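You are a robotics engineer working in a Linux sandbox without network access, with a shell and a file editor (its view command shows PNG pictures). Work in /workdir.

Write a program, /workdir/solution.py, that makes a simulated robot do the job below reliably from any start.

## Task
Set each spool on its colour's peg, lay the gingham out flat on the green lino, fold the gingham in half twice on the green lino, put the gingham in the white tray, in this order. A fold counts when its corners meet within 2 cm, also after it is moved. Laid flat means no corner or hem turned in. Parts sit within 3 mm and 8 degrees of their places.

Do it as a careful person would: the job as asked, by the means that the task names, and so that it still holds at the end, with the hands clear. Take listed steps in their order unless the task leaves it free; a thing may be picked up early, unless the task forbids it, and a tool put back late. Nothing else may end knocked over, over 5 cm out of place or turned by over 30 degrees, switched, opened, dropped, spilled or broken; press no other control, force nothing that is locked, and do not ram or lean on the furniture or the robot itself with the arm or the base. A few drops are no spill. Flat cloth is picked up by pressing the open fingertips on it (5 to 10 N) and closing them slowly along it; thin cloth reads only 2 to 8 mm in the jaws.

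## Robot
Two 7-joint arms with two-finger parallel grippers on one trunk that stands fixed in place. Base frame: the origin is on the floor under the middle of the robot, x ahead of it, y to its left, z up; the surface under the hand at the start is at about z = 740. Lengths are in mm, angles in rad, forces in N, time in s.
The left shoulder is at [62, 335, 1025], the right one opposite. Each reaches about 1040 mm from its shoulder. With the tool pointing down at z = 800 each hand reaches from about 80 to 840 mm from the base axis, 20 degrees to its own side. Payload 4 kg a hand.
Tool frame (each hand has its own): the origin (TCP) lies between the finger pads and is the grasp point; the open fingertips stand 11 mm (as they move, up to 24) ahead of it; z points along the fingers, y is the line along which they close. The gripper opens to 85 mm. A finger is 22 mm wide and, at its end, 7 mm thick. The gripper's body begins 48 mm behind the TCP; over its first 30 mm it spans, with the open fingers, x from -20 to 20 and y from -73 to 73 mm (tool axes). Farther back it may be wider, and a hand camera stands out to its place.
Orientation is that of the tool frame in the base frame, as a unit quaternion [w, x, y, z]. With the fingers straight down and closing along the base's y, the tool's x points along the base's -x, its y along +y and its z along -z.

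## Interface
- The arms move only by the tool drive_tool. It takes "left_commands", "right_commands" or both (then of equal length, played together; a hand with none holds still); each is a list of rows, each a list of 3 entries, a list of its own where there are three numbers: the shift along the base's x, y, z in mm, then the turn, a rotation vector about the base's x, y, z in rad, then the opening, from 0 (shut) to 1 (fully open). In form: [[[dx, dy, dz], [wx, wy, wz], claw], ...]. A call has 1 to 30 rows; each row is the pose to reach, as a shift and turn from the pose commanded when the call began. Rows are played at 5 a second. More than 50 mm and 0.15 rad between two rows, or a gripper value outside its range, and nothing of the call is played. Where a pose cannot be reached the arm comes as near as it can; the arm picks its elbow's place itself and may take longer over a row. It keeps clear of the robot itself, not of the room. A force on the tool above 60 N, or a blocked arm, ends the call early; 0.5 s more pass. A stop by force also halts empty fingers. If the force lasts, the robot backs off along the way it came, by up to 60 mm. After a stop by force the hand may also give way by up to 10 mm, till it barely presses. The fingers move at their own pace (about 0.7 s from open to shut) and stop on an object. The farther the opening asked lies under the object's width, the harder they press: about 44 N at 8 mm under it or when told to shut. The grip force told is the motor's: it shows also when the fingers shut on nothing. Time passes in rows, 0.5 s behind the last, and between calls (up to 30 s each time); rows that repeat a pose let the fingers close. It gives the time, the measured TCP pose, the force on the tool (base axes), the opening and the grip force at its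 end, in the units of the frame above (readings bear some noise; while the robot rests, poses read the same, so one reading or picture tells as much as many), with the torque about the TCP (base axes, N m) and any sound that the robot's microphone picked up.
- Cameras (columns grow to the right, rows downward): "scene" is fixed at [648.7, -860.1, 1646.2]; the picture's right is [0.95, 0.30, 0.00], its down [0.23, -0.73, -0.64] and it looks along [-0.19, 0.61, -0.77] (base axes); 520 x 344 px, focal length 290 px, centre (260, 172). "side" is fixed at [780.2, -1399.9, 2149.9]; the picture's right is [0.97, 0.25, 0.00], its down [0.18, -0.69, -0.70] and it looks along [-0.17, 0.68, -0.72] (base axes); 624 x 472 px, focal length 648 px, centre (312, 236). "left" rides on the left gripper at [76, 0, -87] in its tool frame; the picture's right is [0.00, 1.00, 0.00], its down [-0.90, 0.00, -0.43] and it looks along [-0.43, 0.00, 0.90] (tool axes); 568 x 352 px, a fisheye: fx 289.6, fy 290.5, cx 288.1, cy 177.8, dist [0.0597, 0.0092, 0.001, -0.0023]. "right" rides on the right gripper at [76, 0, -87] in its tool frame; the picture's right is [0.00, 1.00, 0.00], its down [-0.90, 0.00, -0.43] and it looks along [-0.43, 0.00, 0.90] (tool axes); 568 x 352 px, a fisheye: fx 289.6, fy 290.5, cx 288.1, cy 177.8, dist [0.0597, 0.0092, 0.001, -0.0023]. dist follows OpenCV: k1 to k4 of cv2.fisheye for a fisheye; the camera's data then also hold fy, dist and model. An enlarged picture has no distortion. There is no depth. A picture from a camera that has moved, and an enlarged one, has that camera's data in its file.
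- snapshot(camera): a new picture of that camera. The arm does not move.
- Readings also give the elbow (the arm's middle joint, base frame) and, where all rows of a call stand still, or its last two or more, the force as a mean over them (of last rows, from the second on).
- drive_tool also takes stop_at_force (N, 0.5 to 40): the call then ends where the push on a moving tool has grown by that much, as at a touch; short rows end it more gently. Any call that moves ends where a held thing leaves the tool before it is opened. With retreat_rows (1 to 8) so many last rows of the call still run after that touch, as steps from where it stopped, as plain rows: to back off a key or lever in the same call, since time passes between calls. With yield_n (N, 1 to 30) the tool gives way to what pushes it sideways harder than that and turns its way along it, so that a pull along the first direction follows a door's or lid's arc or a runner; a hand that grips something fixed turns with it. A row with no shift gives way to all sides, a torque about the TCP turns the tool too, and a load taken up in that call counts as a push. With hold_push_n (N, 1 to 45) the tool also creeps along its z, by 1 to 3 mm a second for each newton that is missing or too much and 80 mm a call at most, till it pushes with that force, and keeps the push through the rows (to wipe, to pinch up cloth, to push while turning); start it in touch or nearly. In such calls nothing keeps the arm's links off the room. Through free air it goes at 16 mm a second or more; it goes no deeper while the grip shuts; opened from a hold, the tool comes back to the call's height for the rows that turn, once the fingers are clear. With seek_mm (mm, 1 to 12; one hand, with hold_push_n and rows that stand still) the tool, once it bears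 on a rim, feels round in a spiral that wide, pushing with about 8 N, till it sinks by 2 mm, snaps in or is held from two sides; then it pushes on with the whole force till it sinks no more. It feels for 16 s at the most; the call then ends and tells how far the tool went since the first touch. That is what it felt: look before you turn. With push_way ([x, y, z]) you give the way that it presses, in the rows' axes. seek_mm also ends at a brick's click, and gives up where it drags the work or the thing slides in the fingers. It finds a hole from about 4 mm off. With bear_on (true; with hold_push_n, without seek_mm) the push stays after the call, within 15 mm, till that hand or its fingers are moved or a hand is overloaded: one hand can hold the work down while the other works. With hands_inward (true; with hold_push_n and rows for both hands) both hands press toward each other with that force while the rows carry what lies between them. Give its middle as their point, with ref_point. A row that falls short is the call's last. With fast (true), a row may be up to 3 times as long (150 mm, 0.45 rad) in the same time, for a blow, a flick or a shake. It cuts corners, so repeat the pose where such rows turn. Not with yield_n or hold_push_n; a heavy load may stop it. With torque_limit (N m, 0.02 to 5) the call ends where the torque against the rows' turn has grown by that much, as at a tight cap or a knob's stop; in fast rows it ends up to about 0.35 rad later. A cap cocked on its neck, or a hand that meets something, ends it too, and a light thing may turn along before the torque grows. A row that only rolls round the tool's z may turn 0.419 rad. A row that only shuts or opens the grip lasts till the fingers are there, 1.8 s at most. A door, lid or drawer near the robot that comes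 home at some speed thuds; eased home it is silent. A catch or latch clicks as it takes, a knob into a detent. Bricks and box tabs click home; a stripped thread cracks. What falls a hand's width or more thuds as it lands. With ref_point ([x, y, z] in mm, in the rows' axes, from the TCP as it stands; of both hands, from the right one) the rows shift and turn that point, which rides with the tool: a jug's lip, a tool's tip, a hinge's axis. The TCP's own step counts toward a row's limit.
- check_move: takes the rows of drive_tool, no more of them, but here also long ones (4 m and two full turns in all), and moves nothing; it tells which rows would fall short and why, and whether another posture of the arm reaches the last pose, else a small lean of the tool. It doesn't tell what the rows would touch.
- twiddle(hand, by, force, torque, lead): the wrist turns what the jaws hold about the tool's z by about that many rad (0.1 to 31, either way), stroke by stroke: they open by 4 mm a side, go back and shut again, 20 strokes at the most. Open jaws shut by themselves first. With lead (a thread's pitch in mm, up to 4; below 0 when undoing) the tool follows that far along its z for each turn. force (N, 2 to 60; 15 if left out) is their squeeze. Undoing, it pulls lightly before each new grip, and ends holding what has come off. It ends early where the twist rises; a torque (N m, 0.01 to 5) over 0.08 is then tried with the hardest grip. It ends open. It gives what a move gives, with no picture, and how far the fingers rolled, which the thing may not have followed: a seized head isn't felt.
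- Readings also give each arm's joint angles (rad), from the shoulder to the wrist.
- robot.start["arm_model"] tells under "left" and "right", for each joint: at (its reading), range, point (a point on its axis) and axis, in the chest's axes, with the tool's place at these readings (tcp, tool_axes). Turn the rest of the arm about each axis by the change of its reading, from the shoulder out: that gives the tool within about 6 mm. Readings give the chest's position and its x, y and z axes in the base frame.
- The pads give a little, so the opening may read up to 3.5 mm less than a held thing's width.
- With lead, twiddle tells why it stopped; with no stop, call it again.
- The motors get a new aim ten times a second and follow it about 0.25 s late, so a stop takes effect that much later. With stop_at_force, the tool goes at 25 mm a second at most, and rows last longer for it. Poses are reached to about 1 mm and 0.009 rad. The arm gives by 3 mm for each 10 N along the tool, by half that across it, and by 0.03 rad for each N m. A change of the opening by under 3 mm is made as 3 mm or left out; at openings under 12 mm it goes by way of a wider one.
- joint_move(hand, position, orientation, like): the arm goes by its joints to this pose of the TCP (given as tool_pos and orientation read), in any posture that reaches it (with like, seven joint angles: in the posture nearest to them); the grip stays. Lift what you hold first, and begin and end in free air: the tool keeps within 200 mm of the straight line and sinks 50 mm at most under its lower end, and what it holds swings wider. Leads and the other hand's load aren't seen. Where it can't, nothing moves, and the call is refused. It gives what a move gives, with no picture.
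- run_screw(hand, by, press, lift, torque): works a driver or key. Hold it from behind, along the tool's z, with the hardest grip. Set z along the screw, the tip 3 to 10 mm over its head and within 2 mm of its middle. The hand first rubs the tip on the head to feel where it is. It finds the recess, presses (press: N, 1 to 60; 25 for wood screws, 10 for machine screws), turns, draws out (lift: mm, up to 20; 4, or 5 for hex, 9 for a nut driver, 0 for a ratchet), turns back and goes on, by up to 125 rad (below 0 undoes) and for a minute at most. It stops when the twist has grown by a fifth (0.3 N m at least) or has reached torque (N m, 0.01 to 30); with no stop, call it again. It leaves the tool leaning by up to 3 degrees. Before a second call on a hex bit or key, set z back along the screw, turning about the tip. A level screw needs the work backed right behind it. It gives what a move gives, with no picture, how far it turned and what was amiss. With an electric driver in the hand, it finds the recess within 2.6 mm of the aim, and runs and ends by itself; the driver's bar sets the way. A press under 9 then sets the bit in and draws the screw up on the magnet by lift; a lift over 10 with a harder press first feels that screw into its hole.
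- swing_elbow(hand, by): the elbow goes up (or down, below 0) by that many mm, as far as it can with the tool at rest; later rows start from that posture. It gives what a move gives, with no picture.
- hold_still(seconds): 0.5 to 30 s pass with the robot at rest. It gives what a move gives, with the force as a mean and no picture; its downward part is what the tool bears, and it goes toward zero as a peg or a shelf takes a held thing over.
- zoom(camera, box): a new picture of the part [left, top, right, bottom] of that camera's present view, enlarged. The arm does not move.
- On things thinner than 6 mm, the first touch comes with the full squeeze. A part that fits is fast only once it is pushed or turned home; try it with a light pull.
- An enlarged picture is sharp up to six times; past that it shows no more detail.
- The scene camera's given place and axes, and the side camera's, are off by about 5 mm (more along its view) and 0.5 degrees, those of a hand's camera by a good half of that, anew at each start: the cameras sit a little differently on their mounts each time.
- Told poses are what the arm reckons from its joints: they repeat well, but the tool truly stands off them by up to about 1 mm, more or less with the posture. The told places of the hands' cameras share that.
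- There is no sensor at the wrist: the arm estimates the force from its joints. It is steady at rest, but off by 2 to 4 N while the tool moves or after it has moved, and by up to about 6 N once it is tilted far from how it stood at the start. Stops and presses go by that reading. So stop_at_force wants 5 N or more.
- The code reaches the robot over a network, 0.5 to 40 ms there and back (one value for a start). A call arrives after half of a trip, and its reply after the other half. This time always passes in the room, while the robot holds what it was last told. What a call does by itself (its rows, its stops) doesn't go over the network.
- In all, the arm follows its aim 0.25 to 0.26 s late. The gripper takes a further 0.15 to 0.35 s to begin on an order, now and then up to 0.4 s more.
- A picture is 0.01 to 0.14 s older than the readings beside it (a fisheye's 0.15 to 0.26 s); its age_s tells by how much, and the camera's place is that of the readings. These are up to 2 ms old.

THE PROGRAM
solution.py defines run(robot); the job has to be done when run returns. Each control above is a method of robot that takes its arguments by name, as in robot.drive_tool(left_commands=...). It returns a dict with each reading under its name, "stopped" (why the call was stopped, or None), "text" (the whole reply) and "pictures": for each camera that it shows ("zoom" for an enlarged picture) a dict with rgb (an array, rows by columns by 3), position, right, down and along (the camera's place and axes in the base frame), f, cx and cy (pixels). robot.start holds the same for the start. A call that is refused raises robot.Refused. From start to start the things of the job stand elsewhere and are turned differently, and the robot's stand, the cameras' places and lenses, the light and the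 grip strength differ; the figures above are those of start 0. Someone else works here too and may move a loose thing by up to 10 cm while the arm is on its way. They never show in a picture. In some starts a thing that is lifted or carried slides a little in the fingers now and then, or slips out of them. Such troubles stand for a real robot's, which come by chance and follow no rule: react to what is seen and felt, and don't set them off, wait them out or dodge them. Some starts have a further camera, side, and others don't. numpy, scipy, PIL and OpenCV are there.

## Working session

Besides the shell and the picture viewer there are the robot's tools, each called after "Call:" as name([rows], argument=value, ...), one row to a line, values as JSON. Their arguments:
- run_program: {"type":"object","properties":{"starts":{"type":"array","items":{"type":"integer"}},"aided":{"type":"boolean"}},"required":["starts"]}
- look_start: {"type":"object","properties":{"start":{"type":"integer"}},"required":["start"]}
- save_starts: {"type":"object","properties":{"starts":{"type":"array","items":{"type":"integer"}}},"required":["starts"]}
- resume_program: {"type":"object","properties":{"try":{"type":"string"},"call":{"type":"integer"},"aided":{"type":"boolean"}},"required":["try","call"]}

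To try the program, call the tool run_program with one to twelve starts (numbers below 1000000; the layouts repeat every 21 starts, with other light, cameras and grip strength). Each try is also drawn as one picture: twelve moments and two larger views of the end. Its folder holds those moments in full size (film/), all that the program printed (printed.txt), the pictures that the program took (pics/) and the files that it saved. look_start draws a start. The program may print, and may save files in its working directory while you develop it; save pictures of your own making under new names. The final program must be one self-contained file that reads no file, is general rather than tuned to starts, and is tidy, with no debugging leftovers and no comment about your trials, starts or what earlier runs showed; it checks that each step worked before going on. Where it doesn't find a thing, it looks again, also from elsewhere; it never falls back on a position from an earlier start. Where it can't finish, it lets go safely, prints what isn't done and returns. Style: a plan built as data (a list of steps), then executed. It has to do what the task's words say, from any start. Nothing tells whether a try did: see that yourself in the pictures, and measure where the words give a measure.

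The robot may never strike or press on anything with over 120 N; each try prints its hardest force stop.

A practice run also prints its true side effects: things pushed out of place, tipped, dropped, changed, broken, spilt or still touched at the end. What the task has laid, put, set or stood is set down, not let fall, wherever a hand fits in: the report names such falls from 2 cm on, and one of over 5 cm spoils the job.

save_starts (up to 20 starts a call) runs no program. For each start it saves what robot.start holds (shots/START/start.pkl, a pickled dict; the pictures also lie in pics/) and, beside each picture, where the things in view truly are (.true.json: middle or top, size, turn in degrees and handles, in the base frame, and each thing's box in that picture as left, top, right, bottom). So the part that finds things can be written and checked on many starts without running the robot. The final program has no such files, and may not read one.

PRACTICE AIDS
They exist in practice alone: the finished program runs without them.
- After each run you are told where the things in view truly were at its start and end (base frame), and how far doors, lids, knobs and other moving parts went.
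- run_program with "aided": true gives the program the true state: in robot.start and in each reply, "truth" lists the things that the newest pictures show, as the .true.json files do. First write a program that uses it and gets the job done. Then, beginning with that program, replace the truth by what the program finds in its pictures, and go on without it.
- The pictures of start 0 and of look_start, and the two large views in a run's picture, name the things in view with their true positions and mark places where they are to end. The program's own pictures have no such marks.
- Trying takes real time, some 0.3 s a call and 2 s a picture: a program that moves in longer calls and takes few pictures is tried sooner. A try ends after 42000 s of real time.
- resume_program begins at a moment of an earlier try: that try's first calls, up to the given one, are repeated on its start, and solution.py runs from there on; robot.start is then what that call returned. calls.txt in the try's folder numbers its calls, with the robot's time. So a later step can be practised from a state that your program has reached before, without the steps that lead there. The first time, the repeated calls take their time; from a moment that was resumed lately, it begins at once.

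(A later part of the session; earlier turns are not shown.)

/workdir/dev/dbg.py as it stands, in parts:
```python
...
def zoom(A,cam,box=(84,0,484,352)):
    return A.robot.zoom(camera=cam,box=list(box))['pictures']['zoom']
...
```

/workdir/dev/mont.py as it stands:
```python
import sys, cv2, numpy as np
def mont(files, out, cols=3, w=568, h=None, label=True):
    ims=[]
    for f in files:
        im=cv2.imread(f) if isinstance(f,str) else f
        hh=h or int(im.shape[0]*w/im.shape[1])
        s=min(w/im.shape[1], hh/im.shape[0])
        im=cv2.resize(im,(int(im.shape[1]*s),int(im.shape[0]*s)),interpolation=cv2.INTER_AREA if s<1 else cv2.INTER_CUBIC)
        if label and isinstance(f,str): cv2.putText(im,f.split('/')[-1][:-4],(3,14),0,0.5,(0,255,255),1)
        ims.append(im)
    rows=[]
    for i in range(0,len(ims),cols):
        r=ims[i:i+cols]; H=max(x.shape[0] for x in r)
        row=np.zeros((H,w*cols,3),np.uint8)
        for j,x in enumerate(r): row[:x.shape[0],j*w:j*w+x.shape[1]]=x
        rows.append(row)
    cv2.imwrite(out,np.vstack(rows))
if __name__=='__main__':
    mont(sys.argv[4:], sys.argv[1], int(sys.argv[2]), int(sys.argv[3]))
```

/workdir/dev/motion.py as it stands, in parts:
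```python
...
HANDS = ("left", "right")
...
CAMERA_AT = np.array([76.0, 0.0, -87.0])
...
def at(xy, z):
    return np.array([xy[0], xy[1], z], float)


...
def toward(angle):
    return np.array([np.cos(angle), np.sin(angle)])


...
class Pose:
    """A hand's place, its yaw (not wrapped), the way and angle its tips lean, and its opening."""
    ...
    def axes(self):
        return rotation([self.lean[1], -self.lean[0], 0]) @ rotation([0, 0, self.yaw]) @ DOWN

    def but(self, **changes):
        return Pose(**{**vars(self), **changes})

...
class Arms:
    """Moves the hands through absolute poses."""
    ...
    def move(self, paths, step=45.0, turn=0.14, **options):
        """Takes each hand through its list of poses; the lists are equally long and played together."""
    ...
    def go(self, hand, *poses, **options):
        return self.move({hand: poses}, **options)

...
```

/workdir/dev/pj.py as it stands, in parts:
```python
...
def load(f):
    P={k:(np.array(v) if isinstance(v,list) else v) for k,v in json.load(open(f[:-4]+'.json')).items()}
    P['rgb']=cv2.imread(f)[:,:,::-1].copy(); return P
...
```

View /workdir/view/m.png

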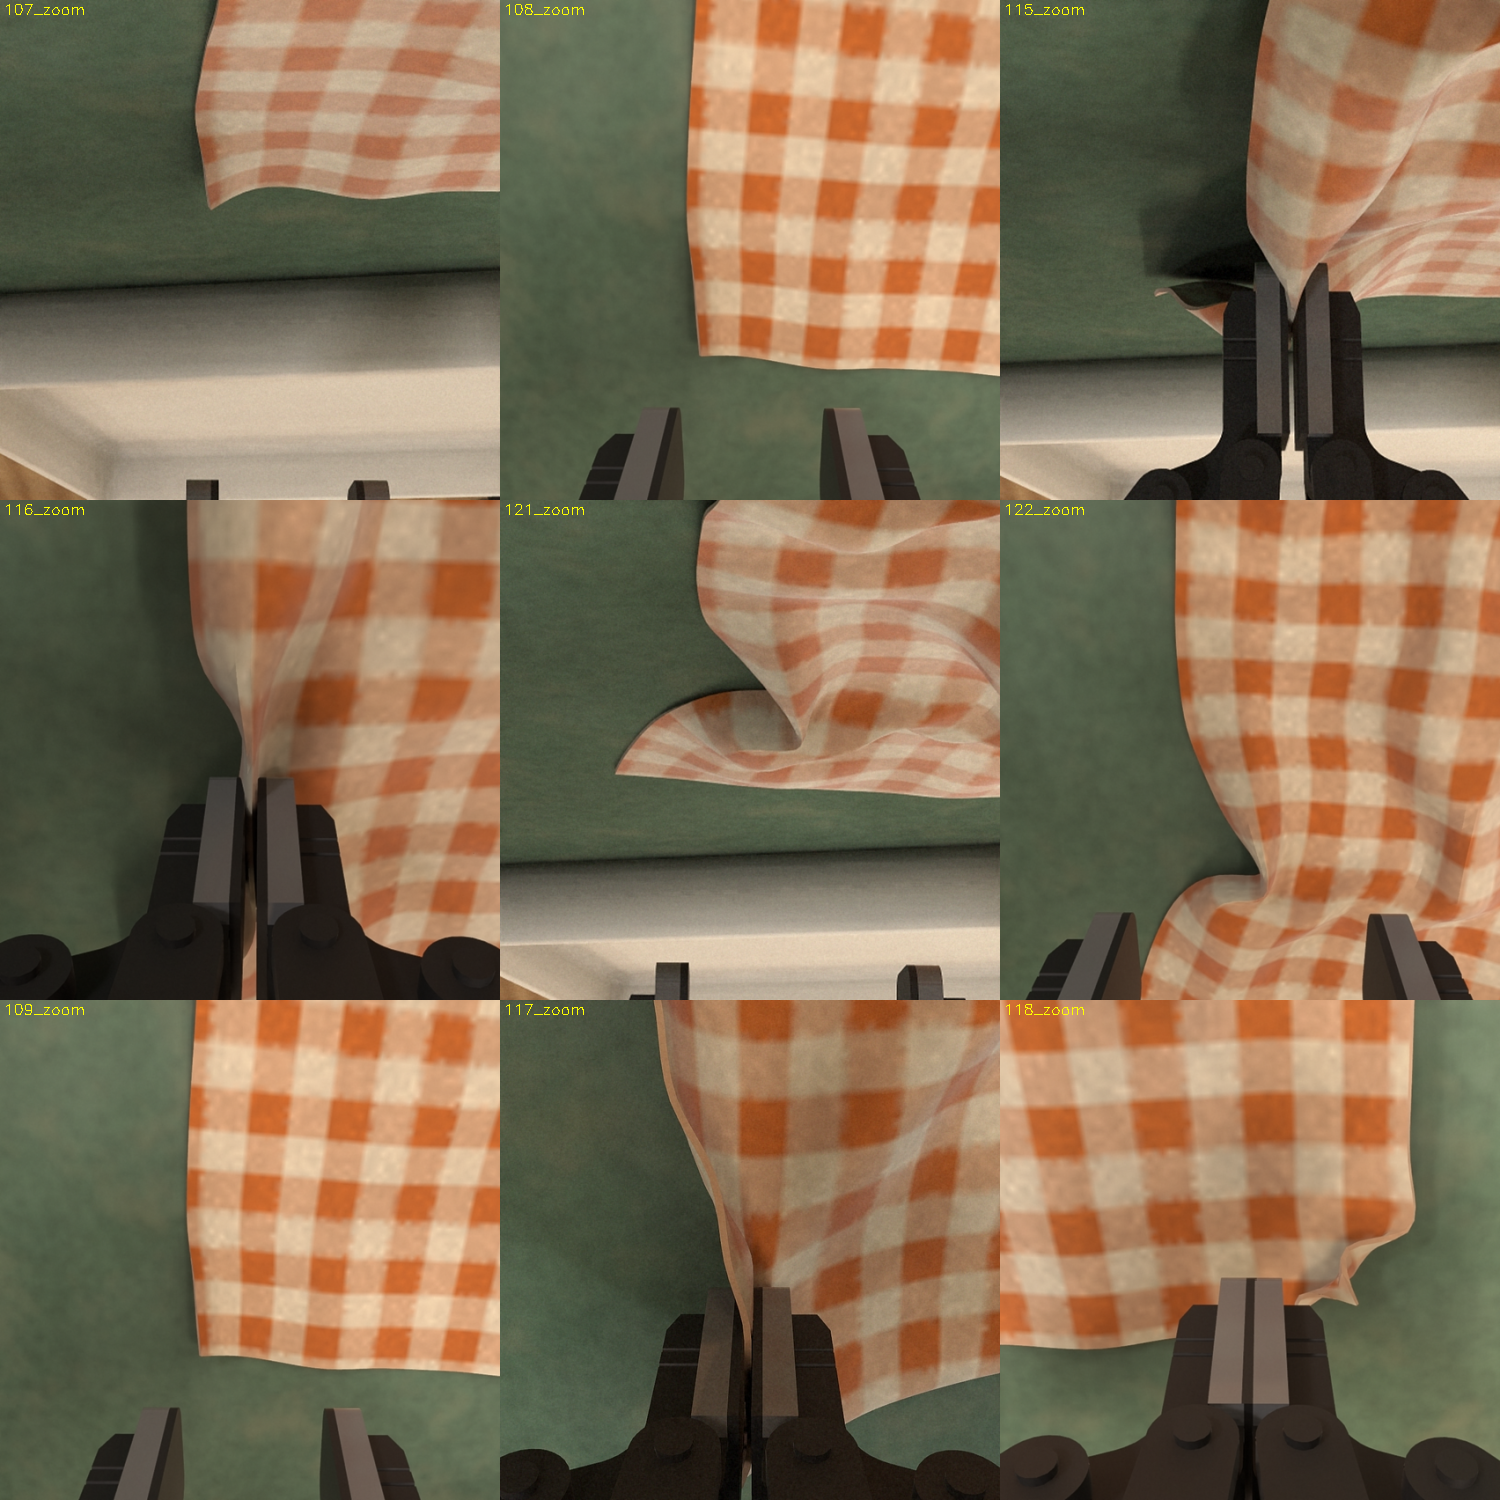

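```bash
cd /workdir && cat dev/e7.py dev/e6.py; cat runs/011_start0/printed.txt | cut -c1-220;  python3 dev/mont.py view/m.png 3 520 runs/010_start0/pics/0[3-9]*.png runs/011_start0/pics/0[5-9]*.png; ls runs/010_start0/pics/*.png runs/011_start0/pics/*.png
```

```text
def run(robot):
    A=Arms(robot); t=time.time(); L=np.array([540.,-85])
    A.go('right',Pose([450,-400,1000],np.pi))
    view(A,'left',L+[40,40],1050); st(A,'seen')
    C=corners(A)[:,:2]
    e=unit(C[0]-C[3]); f=-across(e)
    pinch(A,{'left':(C[0]-e*18+f*22,heading(f)),'right':(C[3]+e*18+f*22,heading(f))},pics=False)
    l=A.pose('left'); r=A.pose('right')
    d=norm(l.p-r.p); print(d,l.yaw,r.yaw)
    u=np.array([0,1.]); n=np.array([1.,0]); c=L+[-230,50]
    yaws={'left':l.yaw,'right':r.yaw}
    A.move(pair(A,L+[0,80],1000,d-10,e,yaws),step=35)
    dy=wrap(heading(u)-heading(e))
    for k in (1,2,3):
        yaws={'left':l.yaw+dy*k/3,'right':r.yaw+dy*k/3}
        A.move(pair(A,L+[0,80]+(c-L-[0,80])*k/3,1000+55*k,d-10,toward(heading(e)+dy*k/3),yaws),step=35)
    st(A,'up')
    d=stretch(A,c,1165,u,yaws,400)-6; st(A,'taut')
    robot.snapshot(camera='side')
    A.move(pair(A,c+n*400,770,d,u,yaws),step=25); st(A,'laid')
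    zoom(A,'left')
    A.grip({'left':40,'right':40})
    A.move({h:[reachable(h,A.pose(h).shifted([0,0,80]))] for h in HANDS})
    A.go('right',Pose([450,-400,1000],np.pi))
    view(A,'left',c+n*230,1050); st(A,'seen')
    print(time.time()-t)
def run(robot):
    A=Arms(robot); t=time.time(); L=np.array([540.,-85])
    r=A.pose('right')
    A.go('right',r.shifted([-10,0,40]))
    C=corners(A); c=C[0][:2]
    e=unit(C[1][:2]-c); f=unit(C[3][:2]-c); f=across(e)*np.sign(across(e)@f)
    pinch(A,{'left':(c+e*18+f*22,heading(f))},pics=True)
    l=A.pose('left'); r=A.pose('right')
    d=norm(l.p-r.p); print(d)
    u=np.array([0,-1.]); n=across(u); c=L+[-230,70]
    dy=wrap(heading(u)-heading(r.p-l.p)); print(dy,l.yaw,r.yaw)
    def both(c,z,d,**kw):
        return A.move({'left':[reachable('left',l.but(p=at(c-u*d/2,z),lean=[0,0],yaw=l.yaw+dy))],'right':[reachable('right',r.but(p=at(c+u*d/2,z),lean=[0,0],yaw=r.yaw+dy))]},**kw)
    both(c+n*100,1000,d-5,step=35)
    both(c,1160,d-5,step=35); st(A,'up')
    both(c,1160,400,stop_at_force=5); st(A,f'stretched')
    d=norm(A.pose('left').p-A.pose('right').p)-6; print(d)
    robot.snapshot(camera='side')
    both(c+n*420,770,d,step=25); st(A,'laid')
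    robot.snapshot(camera='side')
    A.grip({'left':40,'right':40})
    A.move({h:[A.pose(h).shifted([0,0,80])] for h in HANDS})
    A.go('right',Pose([450,-400,1000],np.pi))
    view(A,'left',c+n*260,1050); st(A,'seen')
    print(time.time()-t)
seen t 106.3 l[520, -44, 1050] w85.2 F[0, 1, -2] q7=-0.8 r[450, -399, 1000] w85.2 F[-1, 2, -1] q7=0.2  ([[723, 118, 745], [772, -136, 750], [422, -228, 741], [403, 129, 741]], 0.82)
 over t 110.4 l[704, 96, 769] w40.4 F[-1, 0, 0] q7=-0.3 r[420, 106, 768] w40.0 F[-1, 0, -1] q7=-0.8  ([[723, 118, 745], [772, -136, 750], [422, -228, 741], [403, 129, 741]], 0.82)
 press t 111.4 l[705, 96, 764] w40.8 F[-2, 0, 6] q7=-0.3 r[421, 108, 764] w40.4 F[-4, -1, 11] q7=-0.8  ([[724, 117, 745], [772, -136, 750], [421, -227, 741], [403, 130, 740]], 0.82)
 shut t 116.9 l[705, 95, 768] w2.4 F[-1, 0, 7] q7=-0.3 r[422, 108, 766] w3.2 F[-2, -1, 6] q7=-0.8  ([[723, 96, 753], [771, -151, 749], [407, -207, 741], [405, 110, 741]], 0.78)
 lifted t 117.8 l[704, 96, 790] w2.4 F[-2, -1, 0] q7=-0.3 r[421, 106, 790] w2.8 F[0, -1, -3] q7=-0.8  ([[721, 97, 776], [767, -159, 749], [401, -199, 741], [404, 107, 765]], 0.79)
282.9629127641996 3.107595928355301 3.1135944827080273
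up t 124.7 l[310, 102, 1165] w2.4 F[1, 0, -1] q7=-2.3 r[310, -171, 1165] w2.8 F[-2, 2, -3] q7=1.0  ([[309, 117, 1150], [399, 101, 858], [341, -191, 826], [310, -188, 1138]], 0.11)
  NOT OK {'left': (array([ 310.,  165., 1165.]), 4.71, array([0., 0.]), array([ 311.,  113., 1164.]), 4.71, [0.853, 0.038, 0.154, 1.442, -0.007, 1.66, -2.274]), 'right': (array([ 310., -235., 1165.]), 4.72, array([0., 0.
 stretch 296 1.1 2.8 126.2
taut t 126.2 l[311, 113, 1164] w2.4 F[0, -3, 0] q7=-2.3 r[309, -183, 1164] w2.4 F[-2, 3, -1] q7=1.1 STOP stopped in row 1 (left hand): the force on the tool changed by as much as was asked; the commanded pose now lies on
laid t 131.4 l[710, 110, 771] w2.4 F[-1, -1, 0] q7=-1.8 r[711, -180, 770] w2.4 F[-2, 0, 1] q7=1.4  ([[708, 126, 755], [475, 173, 741], [386, -180, 746], [699, -179, 742]], 0.78)
seen t 141.2 l[482, -35, 1051] w84.8 F[-1, 0, 0] q7=-0.8 r[450, -400, 1000] w85.2 F[0, 2, -2] q7=0.4  ([[734, 127, 765], [475, 173, 741], [387, -180, 746], [719, -178, 762]], 0.84)
157.63854455947876
runs/010_start0/pics/051_zoom.png
runs/010_start0/pics/055_zoom.png
runs/010_start0/pics/060_side.png
runs/010_start0/pics/063_side.png
runs/011_start0/pics/071_zoom.png
runs/011_start0/pics/084_side.png
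runs/011_start0/pics/087_zoom.png
runs/011_start0/pics/093_zoom.png
```

View /workdir/view/m.png

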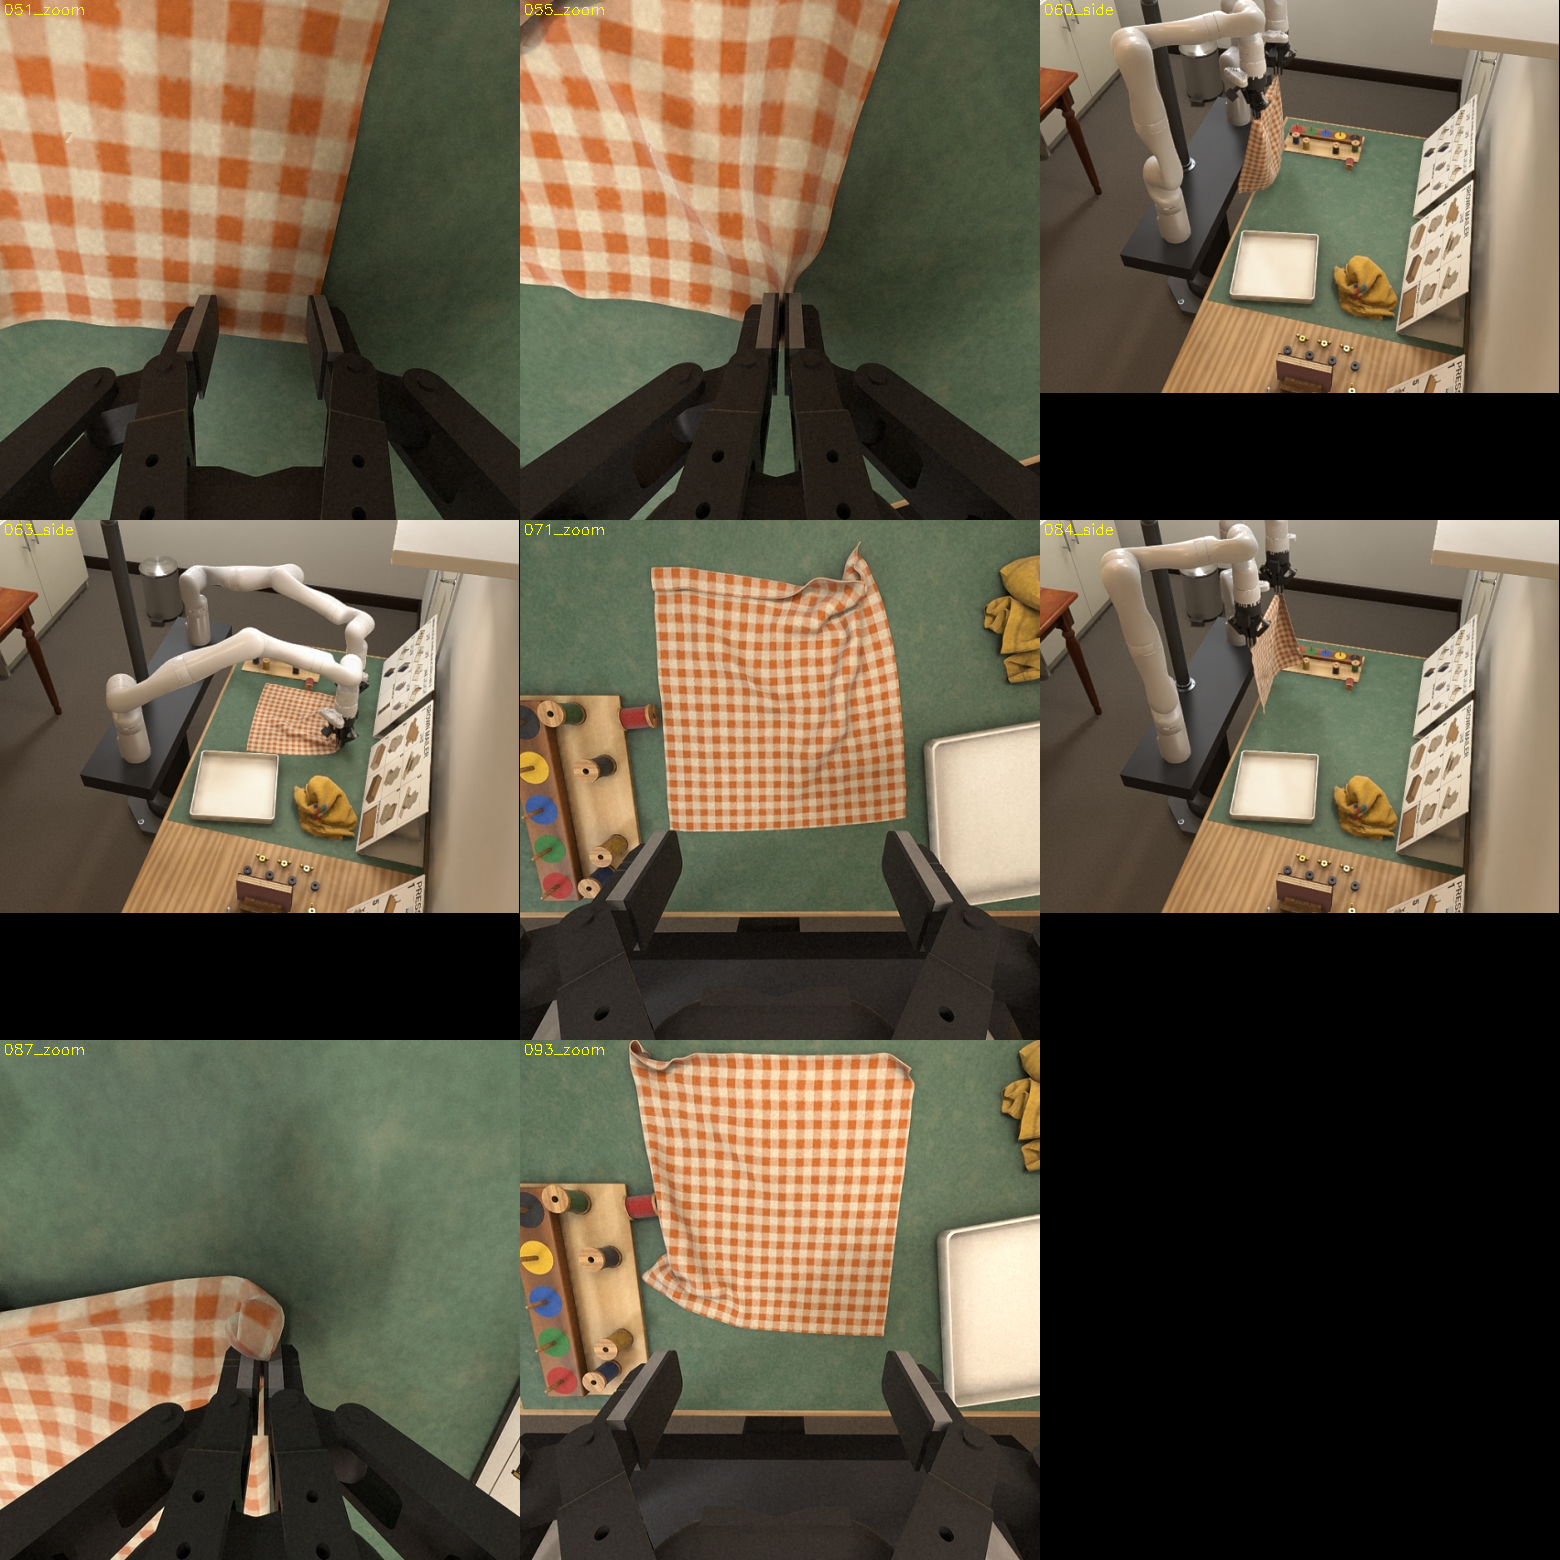

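```bash
cd /workdir && python3 -c "
import pickle,numpy as np
for s in list(range(0,40,2)):
    r=pickle.load(open(f'shots/{s}/start.pkl','rb'))
    print(s,r['left_tool_pos'],r['left_orientation'],r['left_joint angles'][6],r['right_tool_pos'],r['right_orientation'],r['right_joint angles'][6],r['chest position'],r['left_gripper_width'])
print({k:v for k,v in r['pictures']['left'].items() if k!='rgb'})
print(r['arm_model']['left'])
"; cat runs/011_start0/pics/093_zoom.json
```

```text
0 [537.3, 365.2, 1025.2] [0.001, -0.001, 1.0, 0.0] -2.735 [455.4, -65.4, 1092.4] [0.0, 0.0, 1.0, 0.001] 2.459 [0.0, 0.1, 1024.7] 85.2
2 [472.2, 413.0, 1003.9] [0.001, 0.0, 1.0, 0.0] -2.421 [449.1, -98.2, 1068.7] [0.0, 0.0, 1.0, 0.0] 2.454 [-0.2, -0.2, 1024.8] 85.3
4 [453.9, 299.9, 1080.0] [0.0, -0.001, 1.0, 0.0] 2.85 [374.4, -36.0, 1079.7] [0.0, 0.0, 1.0, 0.0] 2.368 [0.0, -0.0, 1024.8] 85.0
6 [457.3, 292.5, 1088.1] [0.001, -0.002, 1.0, -0.002] 2.658 [452.6, -79.0, 1088.5] [-0.001, 0.0, 1.0, -0.001] 2.492 [0.2, 0.0, 1024.9] 85.2
8 [433.1, 328.6, 1086.3] [0.001, 0.0, 1.0, 0.0] 2.375 [526.4, -134.7, 989.1] [0.001, 0.0, 1.0, 0.0] 2.505 [0.1, -0.0, 1024.9] 85.2
10 [469.3, 433.7, 1052.4] [0.001, 0.0, 1.0, -0.001] -2.503 [454.8, -66.7, 1065.2] [0.0, 0.0, 1.0, 0.0] 2.459 [0.2, -0.1, 1025.1] 85.2
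12 [467.4, 502.6, 1048.6] [-0.001, 0.0, 1.0, 0.0] -2.555 [375.1, -29.7, 1095.8] [0.0, 0.0, 1.0, -0.001] 2.375 [0.1, -0.1, 1024.9] 85.1
14 [555.8, 543.7, 1008.6] [0.0, -0.001, 1.0, 0.0] -2.398 [456.9, -46.9, 991.8] [0.0, -0.001, 1.0, 0.001] 2.389 [0.1, 0.1, 1024.9] 85.1
16 [458.1, 428.0, 1055.8] [0.0, -0.001, 1.0, -0.001] -2.721 [375.6, -1.3, 991.0] [0.001, -0.003, 1.0, 0.0] 2.332 [0.1, -0.0, 1025.0] 85.2
18 [526.9, 339.5, 1009.2] [0.0, 0.0, 1.0, 0.0] 2.702 [450.9, -87.5, 1075.2] [0.0, 0.0, 1.0, 0.0] 2.485 [-0.0, 0.0, 1024.8] 85.1
20 [471.3, 402.5, 1016.0] [0.0, 0.0, 1.0, 0.0] -2.763 [373.6, -42.7, 1025.3] [0.0, 0.001, 1.0, 0.001] 2.356 [-0.0, 0.2, 1024.9] 85.0
22 [435.9, 324.5, 1088.4] [0.001, -0.001, 1.0, 0.0] 2.655 [376.0, -16.1, 1058.6] [0.001, 0.001, 1.0, 0.001] 2.342 [0.0, 0.1, 1024.8] 85.2
24 [456.6, 295.7, 1065.9] [0.0, -0.001, 1.0, 0.0] 2.615 [443.9, -122.1, 1063.6] [0.001, -0.001, 1.0, 0.0] 2.433 [-0.1, -0.0, 1024.7] 85.1
26 [474.1, 265.9, 1004.5] [0.0, -0.001, 1.0, 0.0] 2.154 [440.5, -132.8, 1095.7] [0.0, 0.0, 1.0, 0.0] 2.503 [-0.1, -0.1, 1024.9] 85.3
28 [486.4, 241.8, 1058.4] [0.001, 0.001, 1.0, -0.002] 2.752 [451.1, -91.2, 1074.0] [0.001, 0.0, 1.0, 0.0] 2.464 [0.0, 0.1, 1024.8] 85.3
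30 [492.7, 388.2, 1028.6] [0.001, 0.0, 1.0, 0.0] -2.737 [374.3, -32.5, 1064.9] [0.0, 0.0, 1.0, 0.0] 2.354 [0.0, -0.2, 1024.7] 85.2
32 [472.2, 268.4, 1068.8] [0.0, 0.0, 1.0, 0.001] 2.653 [496.9, -220.2, 1036.3] [0.001, 0.0, 1.0, 0.001] 2.45 [-0.0, -0.0, 1024.9] 85.1
34 [515.3, 357.1, 1069.5] [0.001, 0.0, 1.0, 0.0] -2.648 [533.8, -98.1, 994.2] [0.001, 0.0, 1.0, 0.0] 2.44 [-0.0, 0.2, 1024.7] 85.3
36 [492.5, 388.0, 1012.4] [0.001, -0.001, 1.0, 0.001] -2.471 [531.7, -113.9, 1012.1] [0.0, 0.001, 1.0, 0.0] 2.471 [0.0, 0.0, 1024.9] 85.2
38 [511.2, 184.2, 1009.6] [0.0, 0.0, 1.0, 0.0] 2.519 [521.5, -150.7, 1017.2] [0.0, -0.001, 1.0, 0.001] 2.487 [0.0, -0.0, 1024.7] 85.1
{'position': array([ 434.3,  184. , 1096.2]), 'right': array([-1.8e-03,  1.0e+00, -6.0e-04]), 'down': array([0.9028, 0.0019, 0.4301]), 'along': array([ 4.301e-01,  2.000e-04, -9.028e-01]), 'f': 289.6, 'cx': 288.1, 'cy': 177.8, 'fy': 290.5, 'dist': array([ 0.0597,  0.0092,  0.001 , -0.0023]), 'model': 'fisheye', 'age_s': 0.19}
{'at': [-0.14626, 0.5311, -0.75346, 1.41581, 0.36442, 1.33675, 2.51921], 'range': [[-3.05433, 3.05433], [-2.19911, 2.19911], [-3.05433, 3.05433], [0.03491, 2.53073], [-3.05433, 3.05433], [-2.04204, 2.04204], [-3.05433, 3.05433]], 'point': [[60.0, 330.0, -128.4], [59.2, 335.3, 0.0], [163.7, 357.2, 181.4], [266.1, 367.5, 365.0], [427.8, 244.2, 318.9], [511.5, 184.0, 294.3], [511.4, 183.9, 126.8]], 'axis': [[0.0, 0.0, -1.0], [-0.1457, 0.9893, 0.0], [0.5011, 0.0738, 0.8622], [0.4774, 0.8075, -0.3466], [0.7905, -0.5669, -0.2319], [0.5828, 0.8126, 0.0001], [0.0, 0.0002, -1.0]], 'slides': [False, False, False, False, False, False, False], 'tcp': [511.4, 183.9, -15.2], 'tool_axes': [[-1.0, -0.0003, 0.0], [-0.0003, 1.0, 0.0001], [0.0, 0.0002, -1.0]]}
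{"position": [538.5, -34.0, 1150.8], "right": [0.003, -1.0, -0.0004], "down": [-0.9709, -0.003, 0.2395], "along": [-0.2395, -0.0004, -0.9709], "f": 315.0, "cx": 291.7, "cy": 287.1, "age_s": 0.21}
```

```bash
cd /workdir && cat > dev/e11.py <<'EOF'
def eye_pose(hand, X, yaw, dist, lean=0.0, off=-0.2, width=85):
    """Tool pose whose camera sees X at distance dist, off rad below its axis."""
    q = Pose([0,0,0], yaw, -lean*toward(yaw), width)
    t = 0.445+off
    ray = q.axes @ np.array([-np.sin(t),0,np.cos(t)])
    return q.but(p=np.array(X,float)-dist*ray-q.axes@CAMERA_AT)
def run(robot):
    A=Arms(robot); t=time.time(); print('wall',time.strftime('%H:%M:%S'))
    A.move({'left':[Pose([470,120,1080],np.pi)],'right':[Pose([470,-300,1000],np.pi)]})
    A.last=robot.snapshot(camera='left'); T={x['name']:x for x in A.last['truth']}
    B=np.array(T['thread board']['centre']); L=B+[97,-340,0]
    A.move({'left':[Pose(at(L+[40,120,0],880),np.pi)],'right':[Pose(at(L+[40,-120,0],880),np.pi)]})
    for h in HANDS: zoom(A,h,(144,170,432,352))
    A.go('right',Pose([470,-300,1000],np.pi))
    for X,yaw,d in ((B+[0,-30,20],np.pi/2,380),(B+[-90,-40,20],np.pi*0.75,280),(B+[110,-40,20],np.pi*0.75,280),(B+[0,-30,20],np.pi*1.25,380)):
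        A.go('left',eye_pose('left',X,yaw,d)); robot.snapshot(camera='left'); zoom(A,'left',(168,0,408,240))
    print('wall',time.strftime('%H:%M:%S'),time.time()-t,A.last['clock'])
EOF
cat dev/motion.py dev/dbg.py dev/e11.py > solution.py
```

```text
(no output)
```

Call:
run_program(starts=[2,4,11,16,17,20], aided=true)

```text
start 2: the program crashed; ended at 6 s after 2 calls; force stops 0; side effects: none; picture: runs/015_start2/film.png
truly, at the start (base frame, mm): red linen spool middle [493.0, 257.0, 769.0], turned -90.0 degrees; green linen spool middle [660.0, 212.0, 765.0], turned 92.0 degrees; blue linen spool middle [345.0, 234.0, 769.0], turned 107.0 degrees; yellow linen spool middle [433.0, 257.0, 769.0], turned -90.0 degrees; black linen spool middle [553.0, 257.0, 769.0], turned -90.0 degrees; gingham middle [795.0, 300.0, 761.0], its own corners [[812.0, 269.0, 744.0], [830.0, 175.0, 754.0], [834.0, 196.0, 776.0], [727.0, 405.0, 741.0]], 24% lying open; green lino top [590.0, -35.0, 740.0], turned -90.0 degrees; fabric tray top [474.0, -397.0, 744.0], turned -83.0 degrees; thread stand middle [493.0, 345.0, 772.0], turned -90.0 degrees; thread board middle [493.0, 305.0, 744.0], turned -90.0 degrees; white tray middle [474.0, -397.0, 755.0], turned -83.0 degrees
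truly, at the end (base frame, mm): red linen spool middle [493.0, 257.0, 769.0], turned -90.0 degrees; green linen spool middle [660.0, 212.0, 765.0], turned 92.0 degrees; blue linen spool middle [345.0, 234.0, 769.0], turned 107.0 degrees; yellow linen spool middle [433.0, 257.0, 769.0], turned -90.0 degrees; black linen spool middle [553.0, 257.0, 769.0], turned -90.0 degrees; gingham middle [795.0, 300.0, 761.0], its own corners [[812.0, 269.0, 744.0], [830.0, 175.0, 754.0], [834.0, 196.0, 776.0], [727.0, 405.0, 741.0]], 24% lying open; green lino top [590.0, -35.0, 740.0], turned -90.0 degrees; fabric tray top [474.0, -397.0, 744.0], turned -83.0 degrees; white tray middle [474.0, -397.0, 755.0], turned -83.0 degrees; yellow painting t-shirt middle [766.0, -360.0, 775.0], its own corners (two of the hem, then the upper outer ends) [[847.0, -365.0, 742.0], [771.0, -383.0, 741.0], [750.0, -262.0, 741.0], [827.0, -433.0, 743.0]], the middle of its top edge [674.0, -307.0, 742.0], 17% lying open; thread board middle [493.0, 305.0, 744.0], turned -90.0 degrees; thread stand middle [493.0, 345.0, 772.0], turned -90.0 degrees; wing nut middle [627.0, -570.0, 751.0], turned -10.0 degrees; black collar middle [595.0, -615.0, 746.0], turned -90.0 degrees; wing nut middle [692.0, -570.0, 751.0], turned 7.0 degrees; black collar middle [660.0, -615.0, 746.0], turned -90.0 degrees
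wall 17:25:04
Traceback (most recent call last):
  File "solution.py", line 249, in run
    A.move({'left':[Pose(at(L+[40,120,0],880),np.pi)],'right':[Pose(at(L+[40,-120,0],880),np.pi)]})
    ~~~~~~^^^^^^^^^^^^^^^^^^^^^^^^^^^^^^^^^^^^^^^^^^^^^^^^^^^^^^^^^^^^^^^^^^^^^^^^^^^^^^^^^^^^^^^^^
  File "solution.py", line 187, in _m
    ok=_move(self,paths,**kw)
  File "solution.py", line 140, in move
    now = {h: self.pose(h) for h in paths}
              ~~~~~~~~~^^^
  File "solution.py", line 131, in pose
    w, x, y, z = self.last[hand + "_orientation"]
                 ~~~~~~~~~^^^^^^^^^^^^^^^^^^^^^^^
KeyError: 'left_orientation'

start 4: the program crashed; ended at 5 s after 2 calls; force stops 0; side effects: none; picture: runs/015_start4/film.png
truly, at the start (base frame, mm): red linen spool middle [379.0, 232.0, 769.0], turned 12.0 degrees; green linen spool middle [465.0, 138.0, 754.0], turned -167.0 degrees; blue linen spool middle [530.0, 192.0, 769.0], turned -166.0 degrees; yellow linen spool middle [333.0, 207.0, 769.0], turned -90.0 degrees; black linen spool middle [240.0, 156.0, 764.0], turned 125.0 degrees; gingham middle [675.0, 192.0, 767.0], its own corners [[686.0, 162.0, 742.0], [698.0, 64.0, 761.0], [712.0, 87.0, 771.0], [597.0, 295.0, 743.0]], 16% lying open; green lino top [490.0, -85.0, 740.0], turned -90.0 degrees; fabric tray top [360.0, -432.0, 744.0], turned -98.0 degrees; thread stand middle [393.0, 295.0, 772.0], turned -90.0 degrees; thread board middle [393.0, 255.0, 744.0], turned -90.0 degrees
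truly, at the end (base frame, mm): red linen spool middle [379.0, 232.0, 769.0], turned 12.0 degrees; green linen spool middle [465.0, 138.0, 754.0], turned -167.0 degrees; blue linen spool middle [530.0, 192.0, 769.0], turned -166.0 degrees; yellow linen spool middle [333.0, 207.0, 769.0], turned -90.0 degrees; black linen spool middle [240.0, 156.0, 764.0], turned 125.0 degrees; gingham middle [675.0, 192.0, 767.0], its own corners [[686.0, 162.0, 742.0], [698.0, 64.0, 761.0], [712.0, 87.0, 771.0], [597.0, 295.0, 743.0]], 16% lying open; green lino top [490.0, -85.0, 740.0], turned -90.0 degrees; fabric tray top [360.0, -432.0, 744.0], turned -98.0 degrees; white tray middle [360.0, -432.0, 755.0], turned -98.0 degrees; yellow painting t-shirt middle [666.0, -410.0, 775.0], its own corners (two of the hem, then the upper outer ends) [[747.0, -415.0, 742.0], [671.0, -433.0, 741.0], [650.0, -312.0, 741.0], [727.0, -483.0, 743.0]], the middle of its top edge [574.0, -357.0, 742.0], 17% lying open; thread board middle [393.0, 255.0, 744.0], turned -90.0 degrees; thread stand middle [393.0, 295.0, 772.0], turned -90.0 degrees; wing nut middle [527.0, -620.0, 751.0], turned -10.0 degrees; wing nut middle [592.0, -620.0, 751.0], turned 7.0 degrees; mailer leaflet middle [882.0, -320.0, 873.0], turned -90.0 degrees; black collar middle [495.0, -665.0, 746.0], turned -90.0 degrees
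wall 17:25:04
Traceback (most recent call last):
  File "solution.py", line 249, in run
    A.move({'left':[Pose(at(L+[40,120,0],880),np.pi)],'right':[Pose(at(L+[40,-120,0],880),np.pi)]})
    ~~~~~~^^^^^^^^^^^^^^^^^^^^^^^^^^^^^^^^^^^^^^^^^^^^^^^^^^^^^^^^^^^^^^^^^^^^^^^^^^^^^^^^^^^^^^^^^
  File "solution.py", line 187, in _m
    ok=_move(self,paths,**kw)
  File "solution.py", line 140, in move
    now = {h: self.pose(h) for h in paths}
              ~~~~~~~~~^^^
  File "solution.py", line 131, in pose
    w, x, y, z = self.last[hand + "_orientation"]
                 ~~~~~~~~~^^^^^^^^^^^^^^^^^^^^^^^
KeyError: 'left_orientation'

start 11: the program crashed; ended at 6 s after 2 calls; force stops 0; side effects: none; picture: runs/015_start11/film.png
truly, at the start (base frame, mm): red linen spool middle [606.0, 44.0, 754.0], turned -8.0 degrees; green linen spool middle [674.0, 112.0, 754.0], turned 95.0 degrees; blue linen spool middle [458.0, 44.0, 754.0], turned 175.0 degrees; yellow linen spool middle [457.0, 124.0, 769.0], turned 63.0 degrees; black linen spool middle [524.0, 113.0, 769.0], turned 28.0 degrees; gingham middle [795.0, 150.0, 760.0], its own corners [[812.0, 119.0, 744.0], [830.0, 25.0, 754.0], [834.0, 46.0, 776.0], [727.0, 255.0, 741.0]], 24% lying open; green lino top [590.0, -185.0, 740.0], turned -90.0 degrees; fabric tray top [445.0, -460.0, 744.0], turned -92.0 degrees; thread stand middle [493.0, 195.0, 772.0], turned -90.0 degrees; thread board middle [493.0, 155.0, 744.0], turned -90.0 degrees
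truly, at the end (base frame, mm): red linen spool middle [606.0, 44.0, 754.0], turned -8.0 degrees; green linen spool middle [674.0, 112.0, 754.0], turned 95.0 degrees; blue linen spool middle [458.0, 44.0, 754.0], turned 175.0 degrees; yellow linen spool middle [457.0, 124.0, 769.0], turned 63.0 degrees; black linen spool middle [524.0, 113.0, 769.0], turned 28.0 degrees; gingham middle [795.0, 150.0, 760.0], its own corners [[812.0, 119.0, 744.0], [830.0, 25.0, 754.0], [834.0, 46.0, 776.0], [727.0, 255.0, 741.0]], 24% lying open; green lino top [590.0, -185.0, 740.0], turned -90.0 degrees; fabric tray top [445.0, -460.0, 744.0], turned -92.0 degrees; white tray middle [445.0, -460.0, 755.0], turned -92.0 degrees; thread stand middle [493.0, 195.0, 772.0], turned -90.0 degrees; thread board middle [493.0, 155.0, 744.0], turned -90.0 degrees; yellow painting t-shirt middle [766.0, -510.0, 775.0], its own corners (two of the hem, then the upper outer ends) [[847.0, -515.0, 742.0], [771.0, -533.0, 741.0], [750.0, -412.0, 741.0], [827.0, -583.0, 743.0]], the middle of its top edge [674.0, -457.0, 742.0], 17% lying open
wall 17:25:04
Traceback (most recent call last):
  File "solution.py", line 249, in run
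    A.move({'left':[Pose(at(L+[40,120,0],880),np.pi)],'right':[Pose(at(L+[40,-120,0],880),np.pi)]})
    ~~~~~~^^^^^^^^^^^^^^^^^^^^^^^^^^^^^^^^^^^^^^^^^^^^^^^^^^^^^^^^^^^^^^^^^^^^^^^^^^^^^^^^^^^^^^^^^
  File "solution.py", line 187, in _m
    ok=_move(self,paths,**kw)
  File "solution.py", line 140, in move
    now = {h: self.pose(h) for h in paths}
              ~~~~~~~~~^^^
  File "solution.py", line 131, in pose
    w, x, y, z = self.last[hand + "_orientation"]
                 ~~~~~~~~~^^^^^^^^^^^^^^^^^^^^^^^
KeyError: 'left_orientation'

start 16: the program crashed; ended at 5 s after 2 calls; force stops 0; side effects: none; picture: runs/015_start16/film.png
truly, at the start (base frame, mm): red linen spool middle [385.0, 207.0, 765.0], turned -50.0 degrees; green linen spool middle [500.0, 269.0, 769.0], turned 87.0 degrees; blue linen spool middle [264.0, 201.0, 754.0], turned 164.0 degrees; yellow linen spool middle [304.0, 278.0, 769.0], turned 82.0 degrees; black linen spool middle [298.0, 190.0, 754.0], turned 172.0 degrees; gingham middle [663.0, 256.0, 761.0], its own corners [[684.0, 236.0, 743.0], [683.0, 131.0, 752.0], [720.0, 173.0, 741.0], [558.0, 339.0, 741.0]], 25% lying open; green lino top [490.0, -35.0, 740.0], turned -90.0 degrees; fabric tray top [423.0, -409.0, 744.0], turned -91.0 degrees; thread stand middle [393.0, 345.0, 772.0], turned -90.0 degrees; thread board middle [393.0, 305.0, 744.0], turned -90.0 degrees
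truly, at the end (base frame, mm): red linen spool middle [385.0, 207.0, 765.0], turned -50.0 degrees; green linen spool middle [500.0, 269.0, 769.0], turned 87.0 degrees; blue linen spool middle [264.0, 201.0, 754.0], turned 164.0 degrees; yellow linen spool middle [304.0, 278.0, 769.0], turned 82.0 degrees; black linen spool middle [298.0, 190.0, 754.0], turned 172.0 degrees; gingham middle [663.0, 256.0, 761.0], its own corners [[684.0, 236.0, 743.0], [683.0, 131.0, 752.0], [720.0, 173.0, 741.0], [558.0, 339.0, 741.0]], 25% lying open; green lino top [490.0, -35.0, 740.0], turned -90.0 degrees; fabric tray top [423.0, -409.0, 744.0], turned -91.0 degrees; white tray middle [423.0, -409.0, 755.0], turned -91.0 degrees; yellow painting t-shirt middle [666.0, -360.0, 775.0], its own corners (two of the hem, then the upper outer ends) [[747.0, -364.0, 742.0], [671.0, -383.0, 741.0], [650.0, -261.0, 741.0], [727.0, -433.0, 743.0]], the middle of its top edge [574.0, -307.0, 742.0], 17% lying open; wing nut middle [527.0, -570.0, 751.0], turned -10.0 degrees; wing nut middle [592.0, -570.0, 751.0], turned 7.0 degrees; thread board middle [393.0, 305.0, 744.0], turned -90.0 degrees; thread stand middle [393.0, 345.0, 772.0], turned -90.0 degrees; black collar middle [495.0, -615.0, 746.0], turned -90.0 degrees; wing nut middle [657.0, -570.0, 751.0], turned -2.0 degrees
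wall 17:25:04
Traceback (most recent call last):
  File "solution.py", line 249, in run
    A.move({'left':[Pose(at(L+[40,120,0],880),np.pi)],'right':[Pose(at(L+[40,-120,0],880),np.pi)]})
    ~~~~~~^^^^^^^^^^^^^^^^^^^^^^^^^^^^^^^^^^^^^^^^^^^^^^^^^^^^^^^^^^^^^^^^^^^^^^^^^^^^^^^^^^^^^^^^^
  File "solution.py", line 187, in _m
    ok=_move(self,paths,**kw)
  File "solution.py", line 140, in move
    now = {h: self.pose(h) for h in paths}
              ~~~~~~~~~^^^
  File "solution.py", line 131, in pose
    w, x, y, z = self.last[hand + "_orientation"]
                 ~~~~~~~~~^^^^^^^^^^^^^^^^^^^^^^^
KeyError: 'left_orientation'

start 17: the program crashed; ended at 5 s after 2 calls; force stops 0; side effects: none; picture: runs/015_start17/film.png
truly, at the start (base frame, mm): red linen spool middle [446.0, 47.0, 754.0], turned 7.0 degrees; green linen spool middle [603.0, 89.0, 769.0], turned -80.0 degrees; blue linen spool middle [342.0, 88.0, 769.0], turned 58.0 degrees; yellow linen spool middle [436.0, 126.0, 769.0], turned 91.0 degrees; black linen spool middle [695.0, 103.0, 755.0], turned 85.0 degrees; gingham middle [795.0, 150.0, 760.0], its own corners [[812.0, 119.0, 744.0], [830.0, 25.0, 754.0], [835.0, 46.0, 775.0], [727.0, 255.0, 741.0]], 24% lying open; green lino top [590.0, -185.0, 740.0], turned -90.0 degrees; fabric tray top [503.0, -484.0, 744.0], turned -89.0 degrees; thread stand middle [493.0, 195.0, 772.0], turned -90.0 degrees; thread board middle [493.0, 155.0, 744.0], turned -90.0 degrees
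truly, at the end (base frame, mm): red linen spool middle [446.0, 47.0, 754.0], turned 7.0 degrees; green linen spool middle [603.0, 89.0, 769.0], turned -80.0 degrees; blue linen spool middle [342.0, 88.0, 769.0], turned 58.0 degrees; yellow linen spool middle [436.0, 126.0, 769.0], turned 91.0 degrees; black linen spool middle [695.0, 103.0, 755.0], turned 85.0 degrees; gingham middle [795.0, 150.0, 760.0], its own corners [[812.0, 119.0, 744.0], [830.0, 25.0, 754.0], [835.0, 46.0, 775.0], [727.0, 255.0, 741.0]], 24% lying open; green lino top [590.0, -185.0, 740.0], turned -90.0 degrees; fabric tray top [503.0, -484.0, 744.0], turned -89.0 degrees; white tray middle [503.0, -484.0, 755.0], turned -89.0 degrees; thread stand middle [493.0, 195.0, 772.0], turned -90.0 degrees; thread board middle [493.0, 155.0, 744.0], turned -90.0 degrees; yellow painting t-shirt middle [766.0, -510.0, 775.0], its own corners (two of the hem, then the upper outer ends) [[847.0, -515.0, 742.0], [771.0, -533.0, 741.0], [750.0, -412.0, 741.0], [827.0, -583.0, 743.0]], the middle of its top edge [674.0, -457.0, 742.0], 17% lying open
wall 17:25:04
Traceback (most recent call last):
  File "solution.py", line 249, in run
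    A.move({'left':[Pose(at(L+[40,120,0],880),np.pi)],'right':[Pose(at(L+[40,-120,0],880),np.pi)]})
    ~~~~~~^^^^^^^^^^^^^^^^^^^^^^^^^^^^^^^^^^^^^^^^^^^^^^^^^^^^^^^^^^^^^^^^^^^^^^^^^^^^^^^^^^^^^^^^^
  File "solution.py", line 187, in _m
    ok=_move(self,paths,**kw)
  File "solution.py", line 140, in move
    now = {h: self.pose(h) for h in paths}
              ~~~~~~~~~^^^
  File "solution.py", line 131, in pose
    w, x, y, z = self.last[hand + "_orientation"]
                 ~~~~~~~~~^^^^^^^^^^^^^^^^^^^^^^^
KeyError: 'left_orientation'

start 20: the program crashed; ended at 5 s after 2 calls; force stops 0; side effects: none; picture: runs/015_start20/film.png
truly, at the start (base frame, mm): red linen spool middle [404.0, 137.0, 754.0], turned -7.0 degrees; green linen spool middle [627.0, 175.0, 754.0], turned 87.0 degrees; blue linen spool middle [323.0, 207.0, 769.0], turned -90.0 degrees; yellow linen spool middle [496.0, 157.0, 761.0], turned -144.0 degrees; black linen spool middle [503.0, 207.0, 769.0], turned -90.0 degrees; gingham middle [745.0, 250.0, 761.0], its own corners [[762.0, 219.0, 744.0], [780.0, 125.0, 754.0], [784.0, 146.0, 776.0], [677.0, 355.0, 741.0]], 24% lying open; green lino top [540.0, -85.0, 740.0], turned -90.0 degrees; fabric tray top [461.0, -389.0, 744.0], turned -94.0 degrees; thread stand middle [443.0, 295.0, 772.0], turned -90.0 degrees; thread board middle [443.0, 255.0, 744.0], turned -90.0 degrees
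truly, at the end (base frame, mm): red linen spool middle [404.0, 137.0, 754.0], turned -7.0 degrees; green linen spool middle [627.0, 175.0, 754.0], turned 87.0 degrees; blue linen spool middle [323.0, 207.0, 769.0], turned -90.0 degrees; yellow linen spool middle [496.0, 157.0, 761.0], turned -144.0 degrees; black linen spool middle [503.0, 207.0, 769.0], turned -90.0 degrees; gingham middle [745.0, 250.0, 761.0], its own corners [[762.0, 219.0, 744.0], [780.0, 125.0, 754.0], [784.0, 146.0, 776.0], [677.0, 355.0, 741.0]], 24% lying open; green lino top [540.0, -85.0, 740.0], turned -90.0 degrees; fabric tray top [461.0, -389.0, 744.0], turned -94.0 degrees; white tray middle [461.0, -389.0, 755.0], turned -94.0 degrees; yellow painting t-shirt middle [716.0, -410.0, 775.0], its own corners (two of the hem, then the upper outer ends) [[797.0, -415.0, 742.0], [721.0, -433.0, 741.0], [700.0, -312.0, 741.0], [777.0, -483.0, 743.0]], the middle of its top edge [624.0, -357.0, 742.0], 17% lying open; thread board middle [443.0, 255.0, 744.0], turned -90.0 degrees; thread stand middle [443.0, 295.0, 772.0], turned -90.0 degrees; wing nut middle [577.0, -620.0, 751.0], turned -10.0 degrees; wing nut middle [642.0, -620.0, 751.0], turned 7.0 degrees
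wall 17:25:04
Traceback (most recent call last):
  File "solution.py", line 249, in run
    A.move({'left':[Pose(at(L+[40,120,0],880),np.pi)],'right':[Pose(at(L+[40,-120,0],880),np.pi)]})
    ~~~~~~^^^^^^^^^^^^^^^^^^^^^^^^^^^^^^^^^^^^^^^^^^^^^^^^^^^^^^^^^^^^^^^^^^^^^^^^^^^^^^^^^^^^^^^^^
  File "solution.py", line 187, in _m
    ok=_move(self,paths,**kw)
  File "solution.py", line 140, in move
    now = {h: self.pose(h) for h in paths}
              ~~~~~~~~~^^^
  File "solution.py", line 131, in pose
    w, x, y, z = self.last[hand + "_orientation"]
                 ~~~~~~~~~^^^^^^^^^^^^^^^^^^^^^^^
KeyError: 'left_orientation'
```

```bash
cd /workdir
cat > dev/tail.py <<'EOF'

import builtins as _b, traceback as _tb
_log=open('log.txt','w')
def print(*a,**k):
    k.pop('flush',None); _b.print(*a,file=_log,flush=True,**k)
_run=run
def run(robot):
    try: _run(robot)
    except SystemExit: print('ABORT')
    except Exception: print(_tb.format_exc()); _b.print('EXC')
EOF
cat > dev/mk.sh <<'EOF'
#!/bin/bash
cd /workdir; f=""; for n in "$@"; do f="$f dev/$n.py"; done
cat $f dev/tail.py > solution.py && python3 -m py_compile solution.py && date
EOF
chmod +x dev/mk.sh
sed -i "s/A.last=robot.snapshot(camera='left'); T={x\['name'\]:x for x in A.last\['truth'\]}/T={x['name']:x for x in robot.snapshot(camera='left')['truth']}/" dev/e11.py
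dev/mk.sh motion dbg e11; rm -rf runs/015*
```

```text
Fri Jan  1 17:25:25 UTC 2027
```

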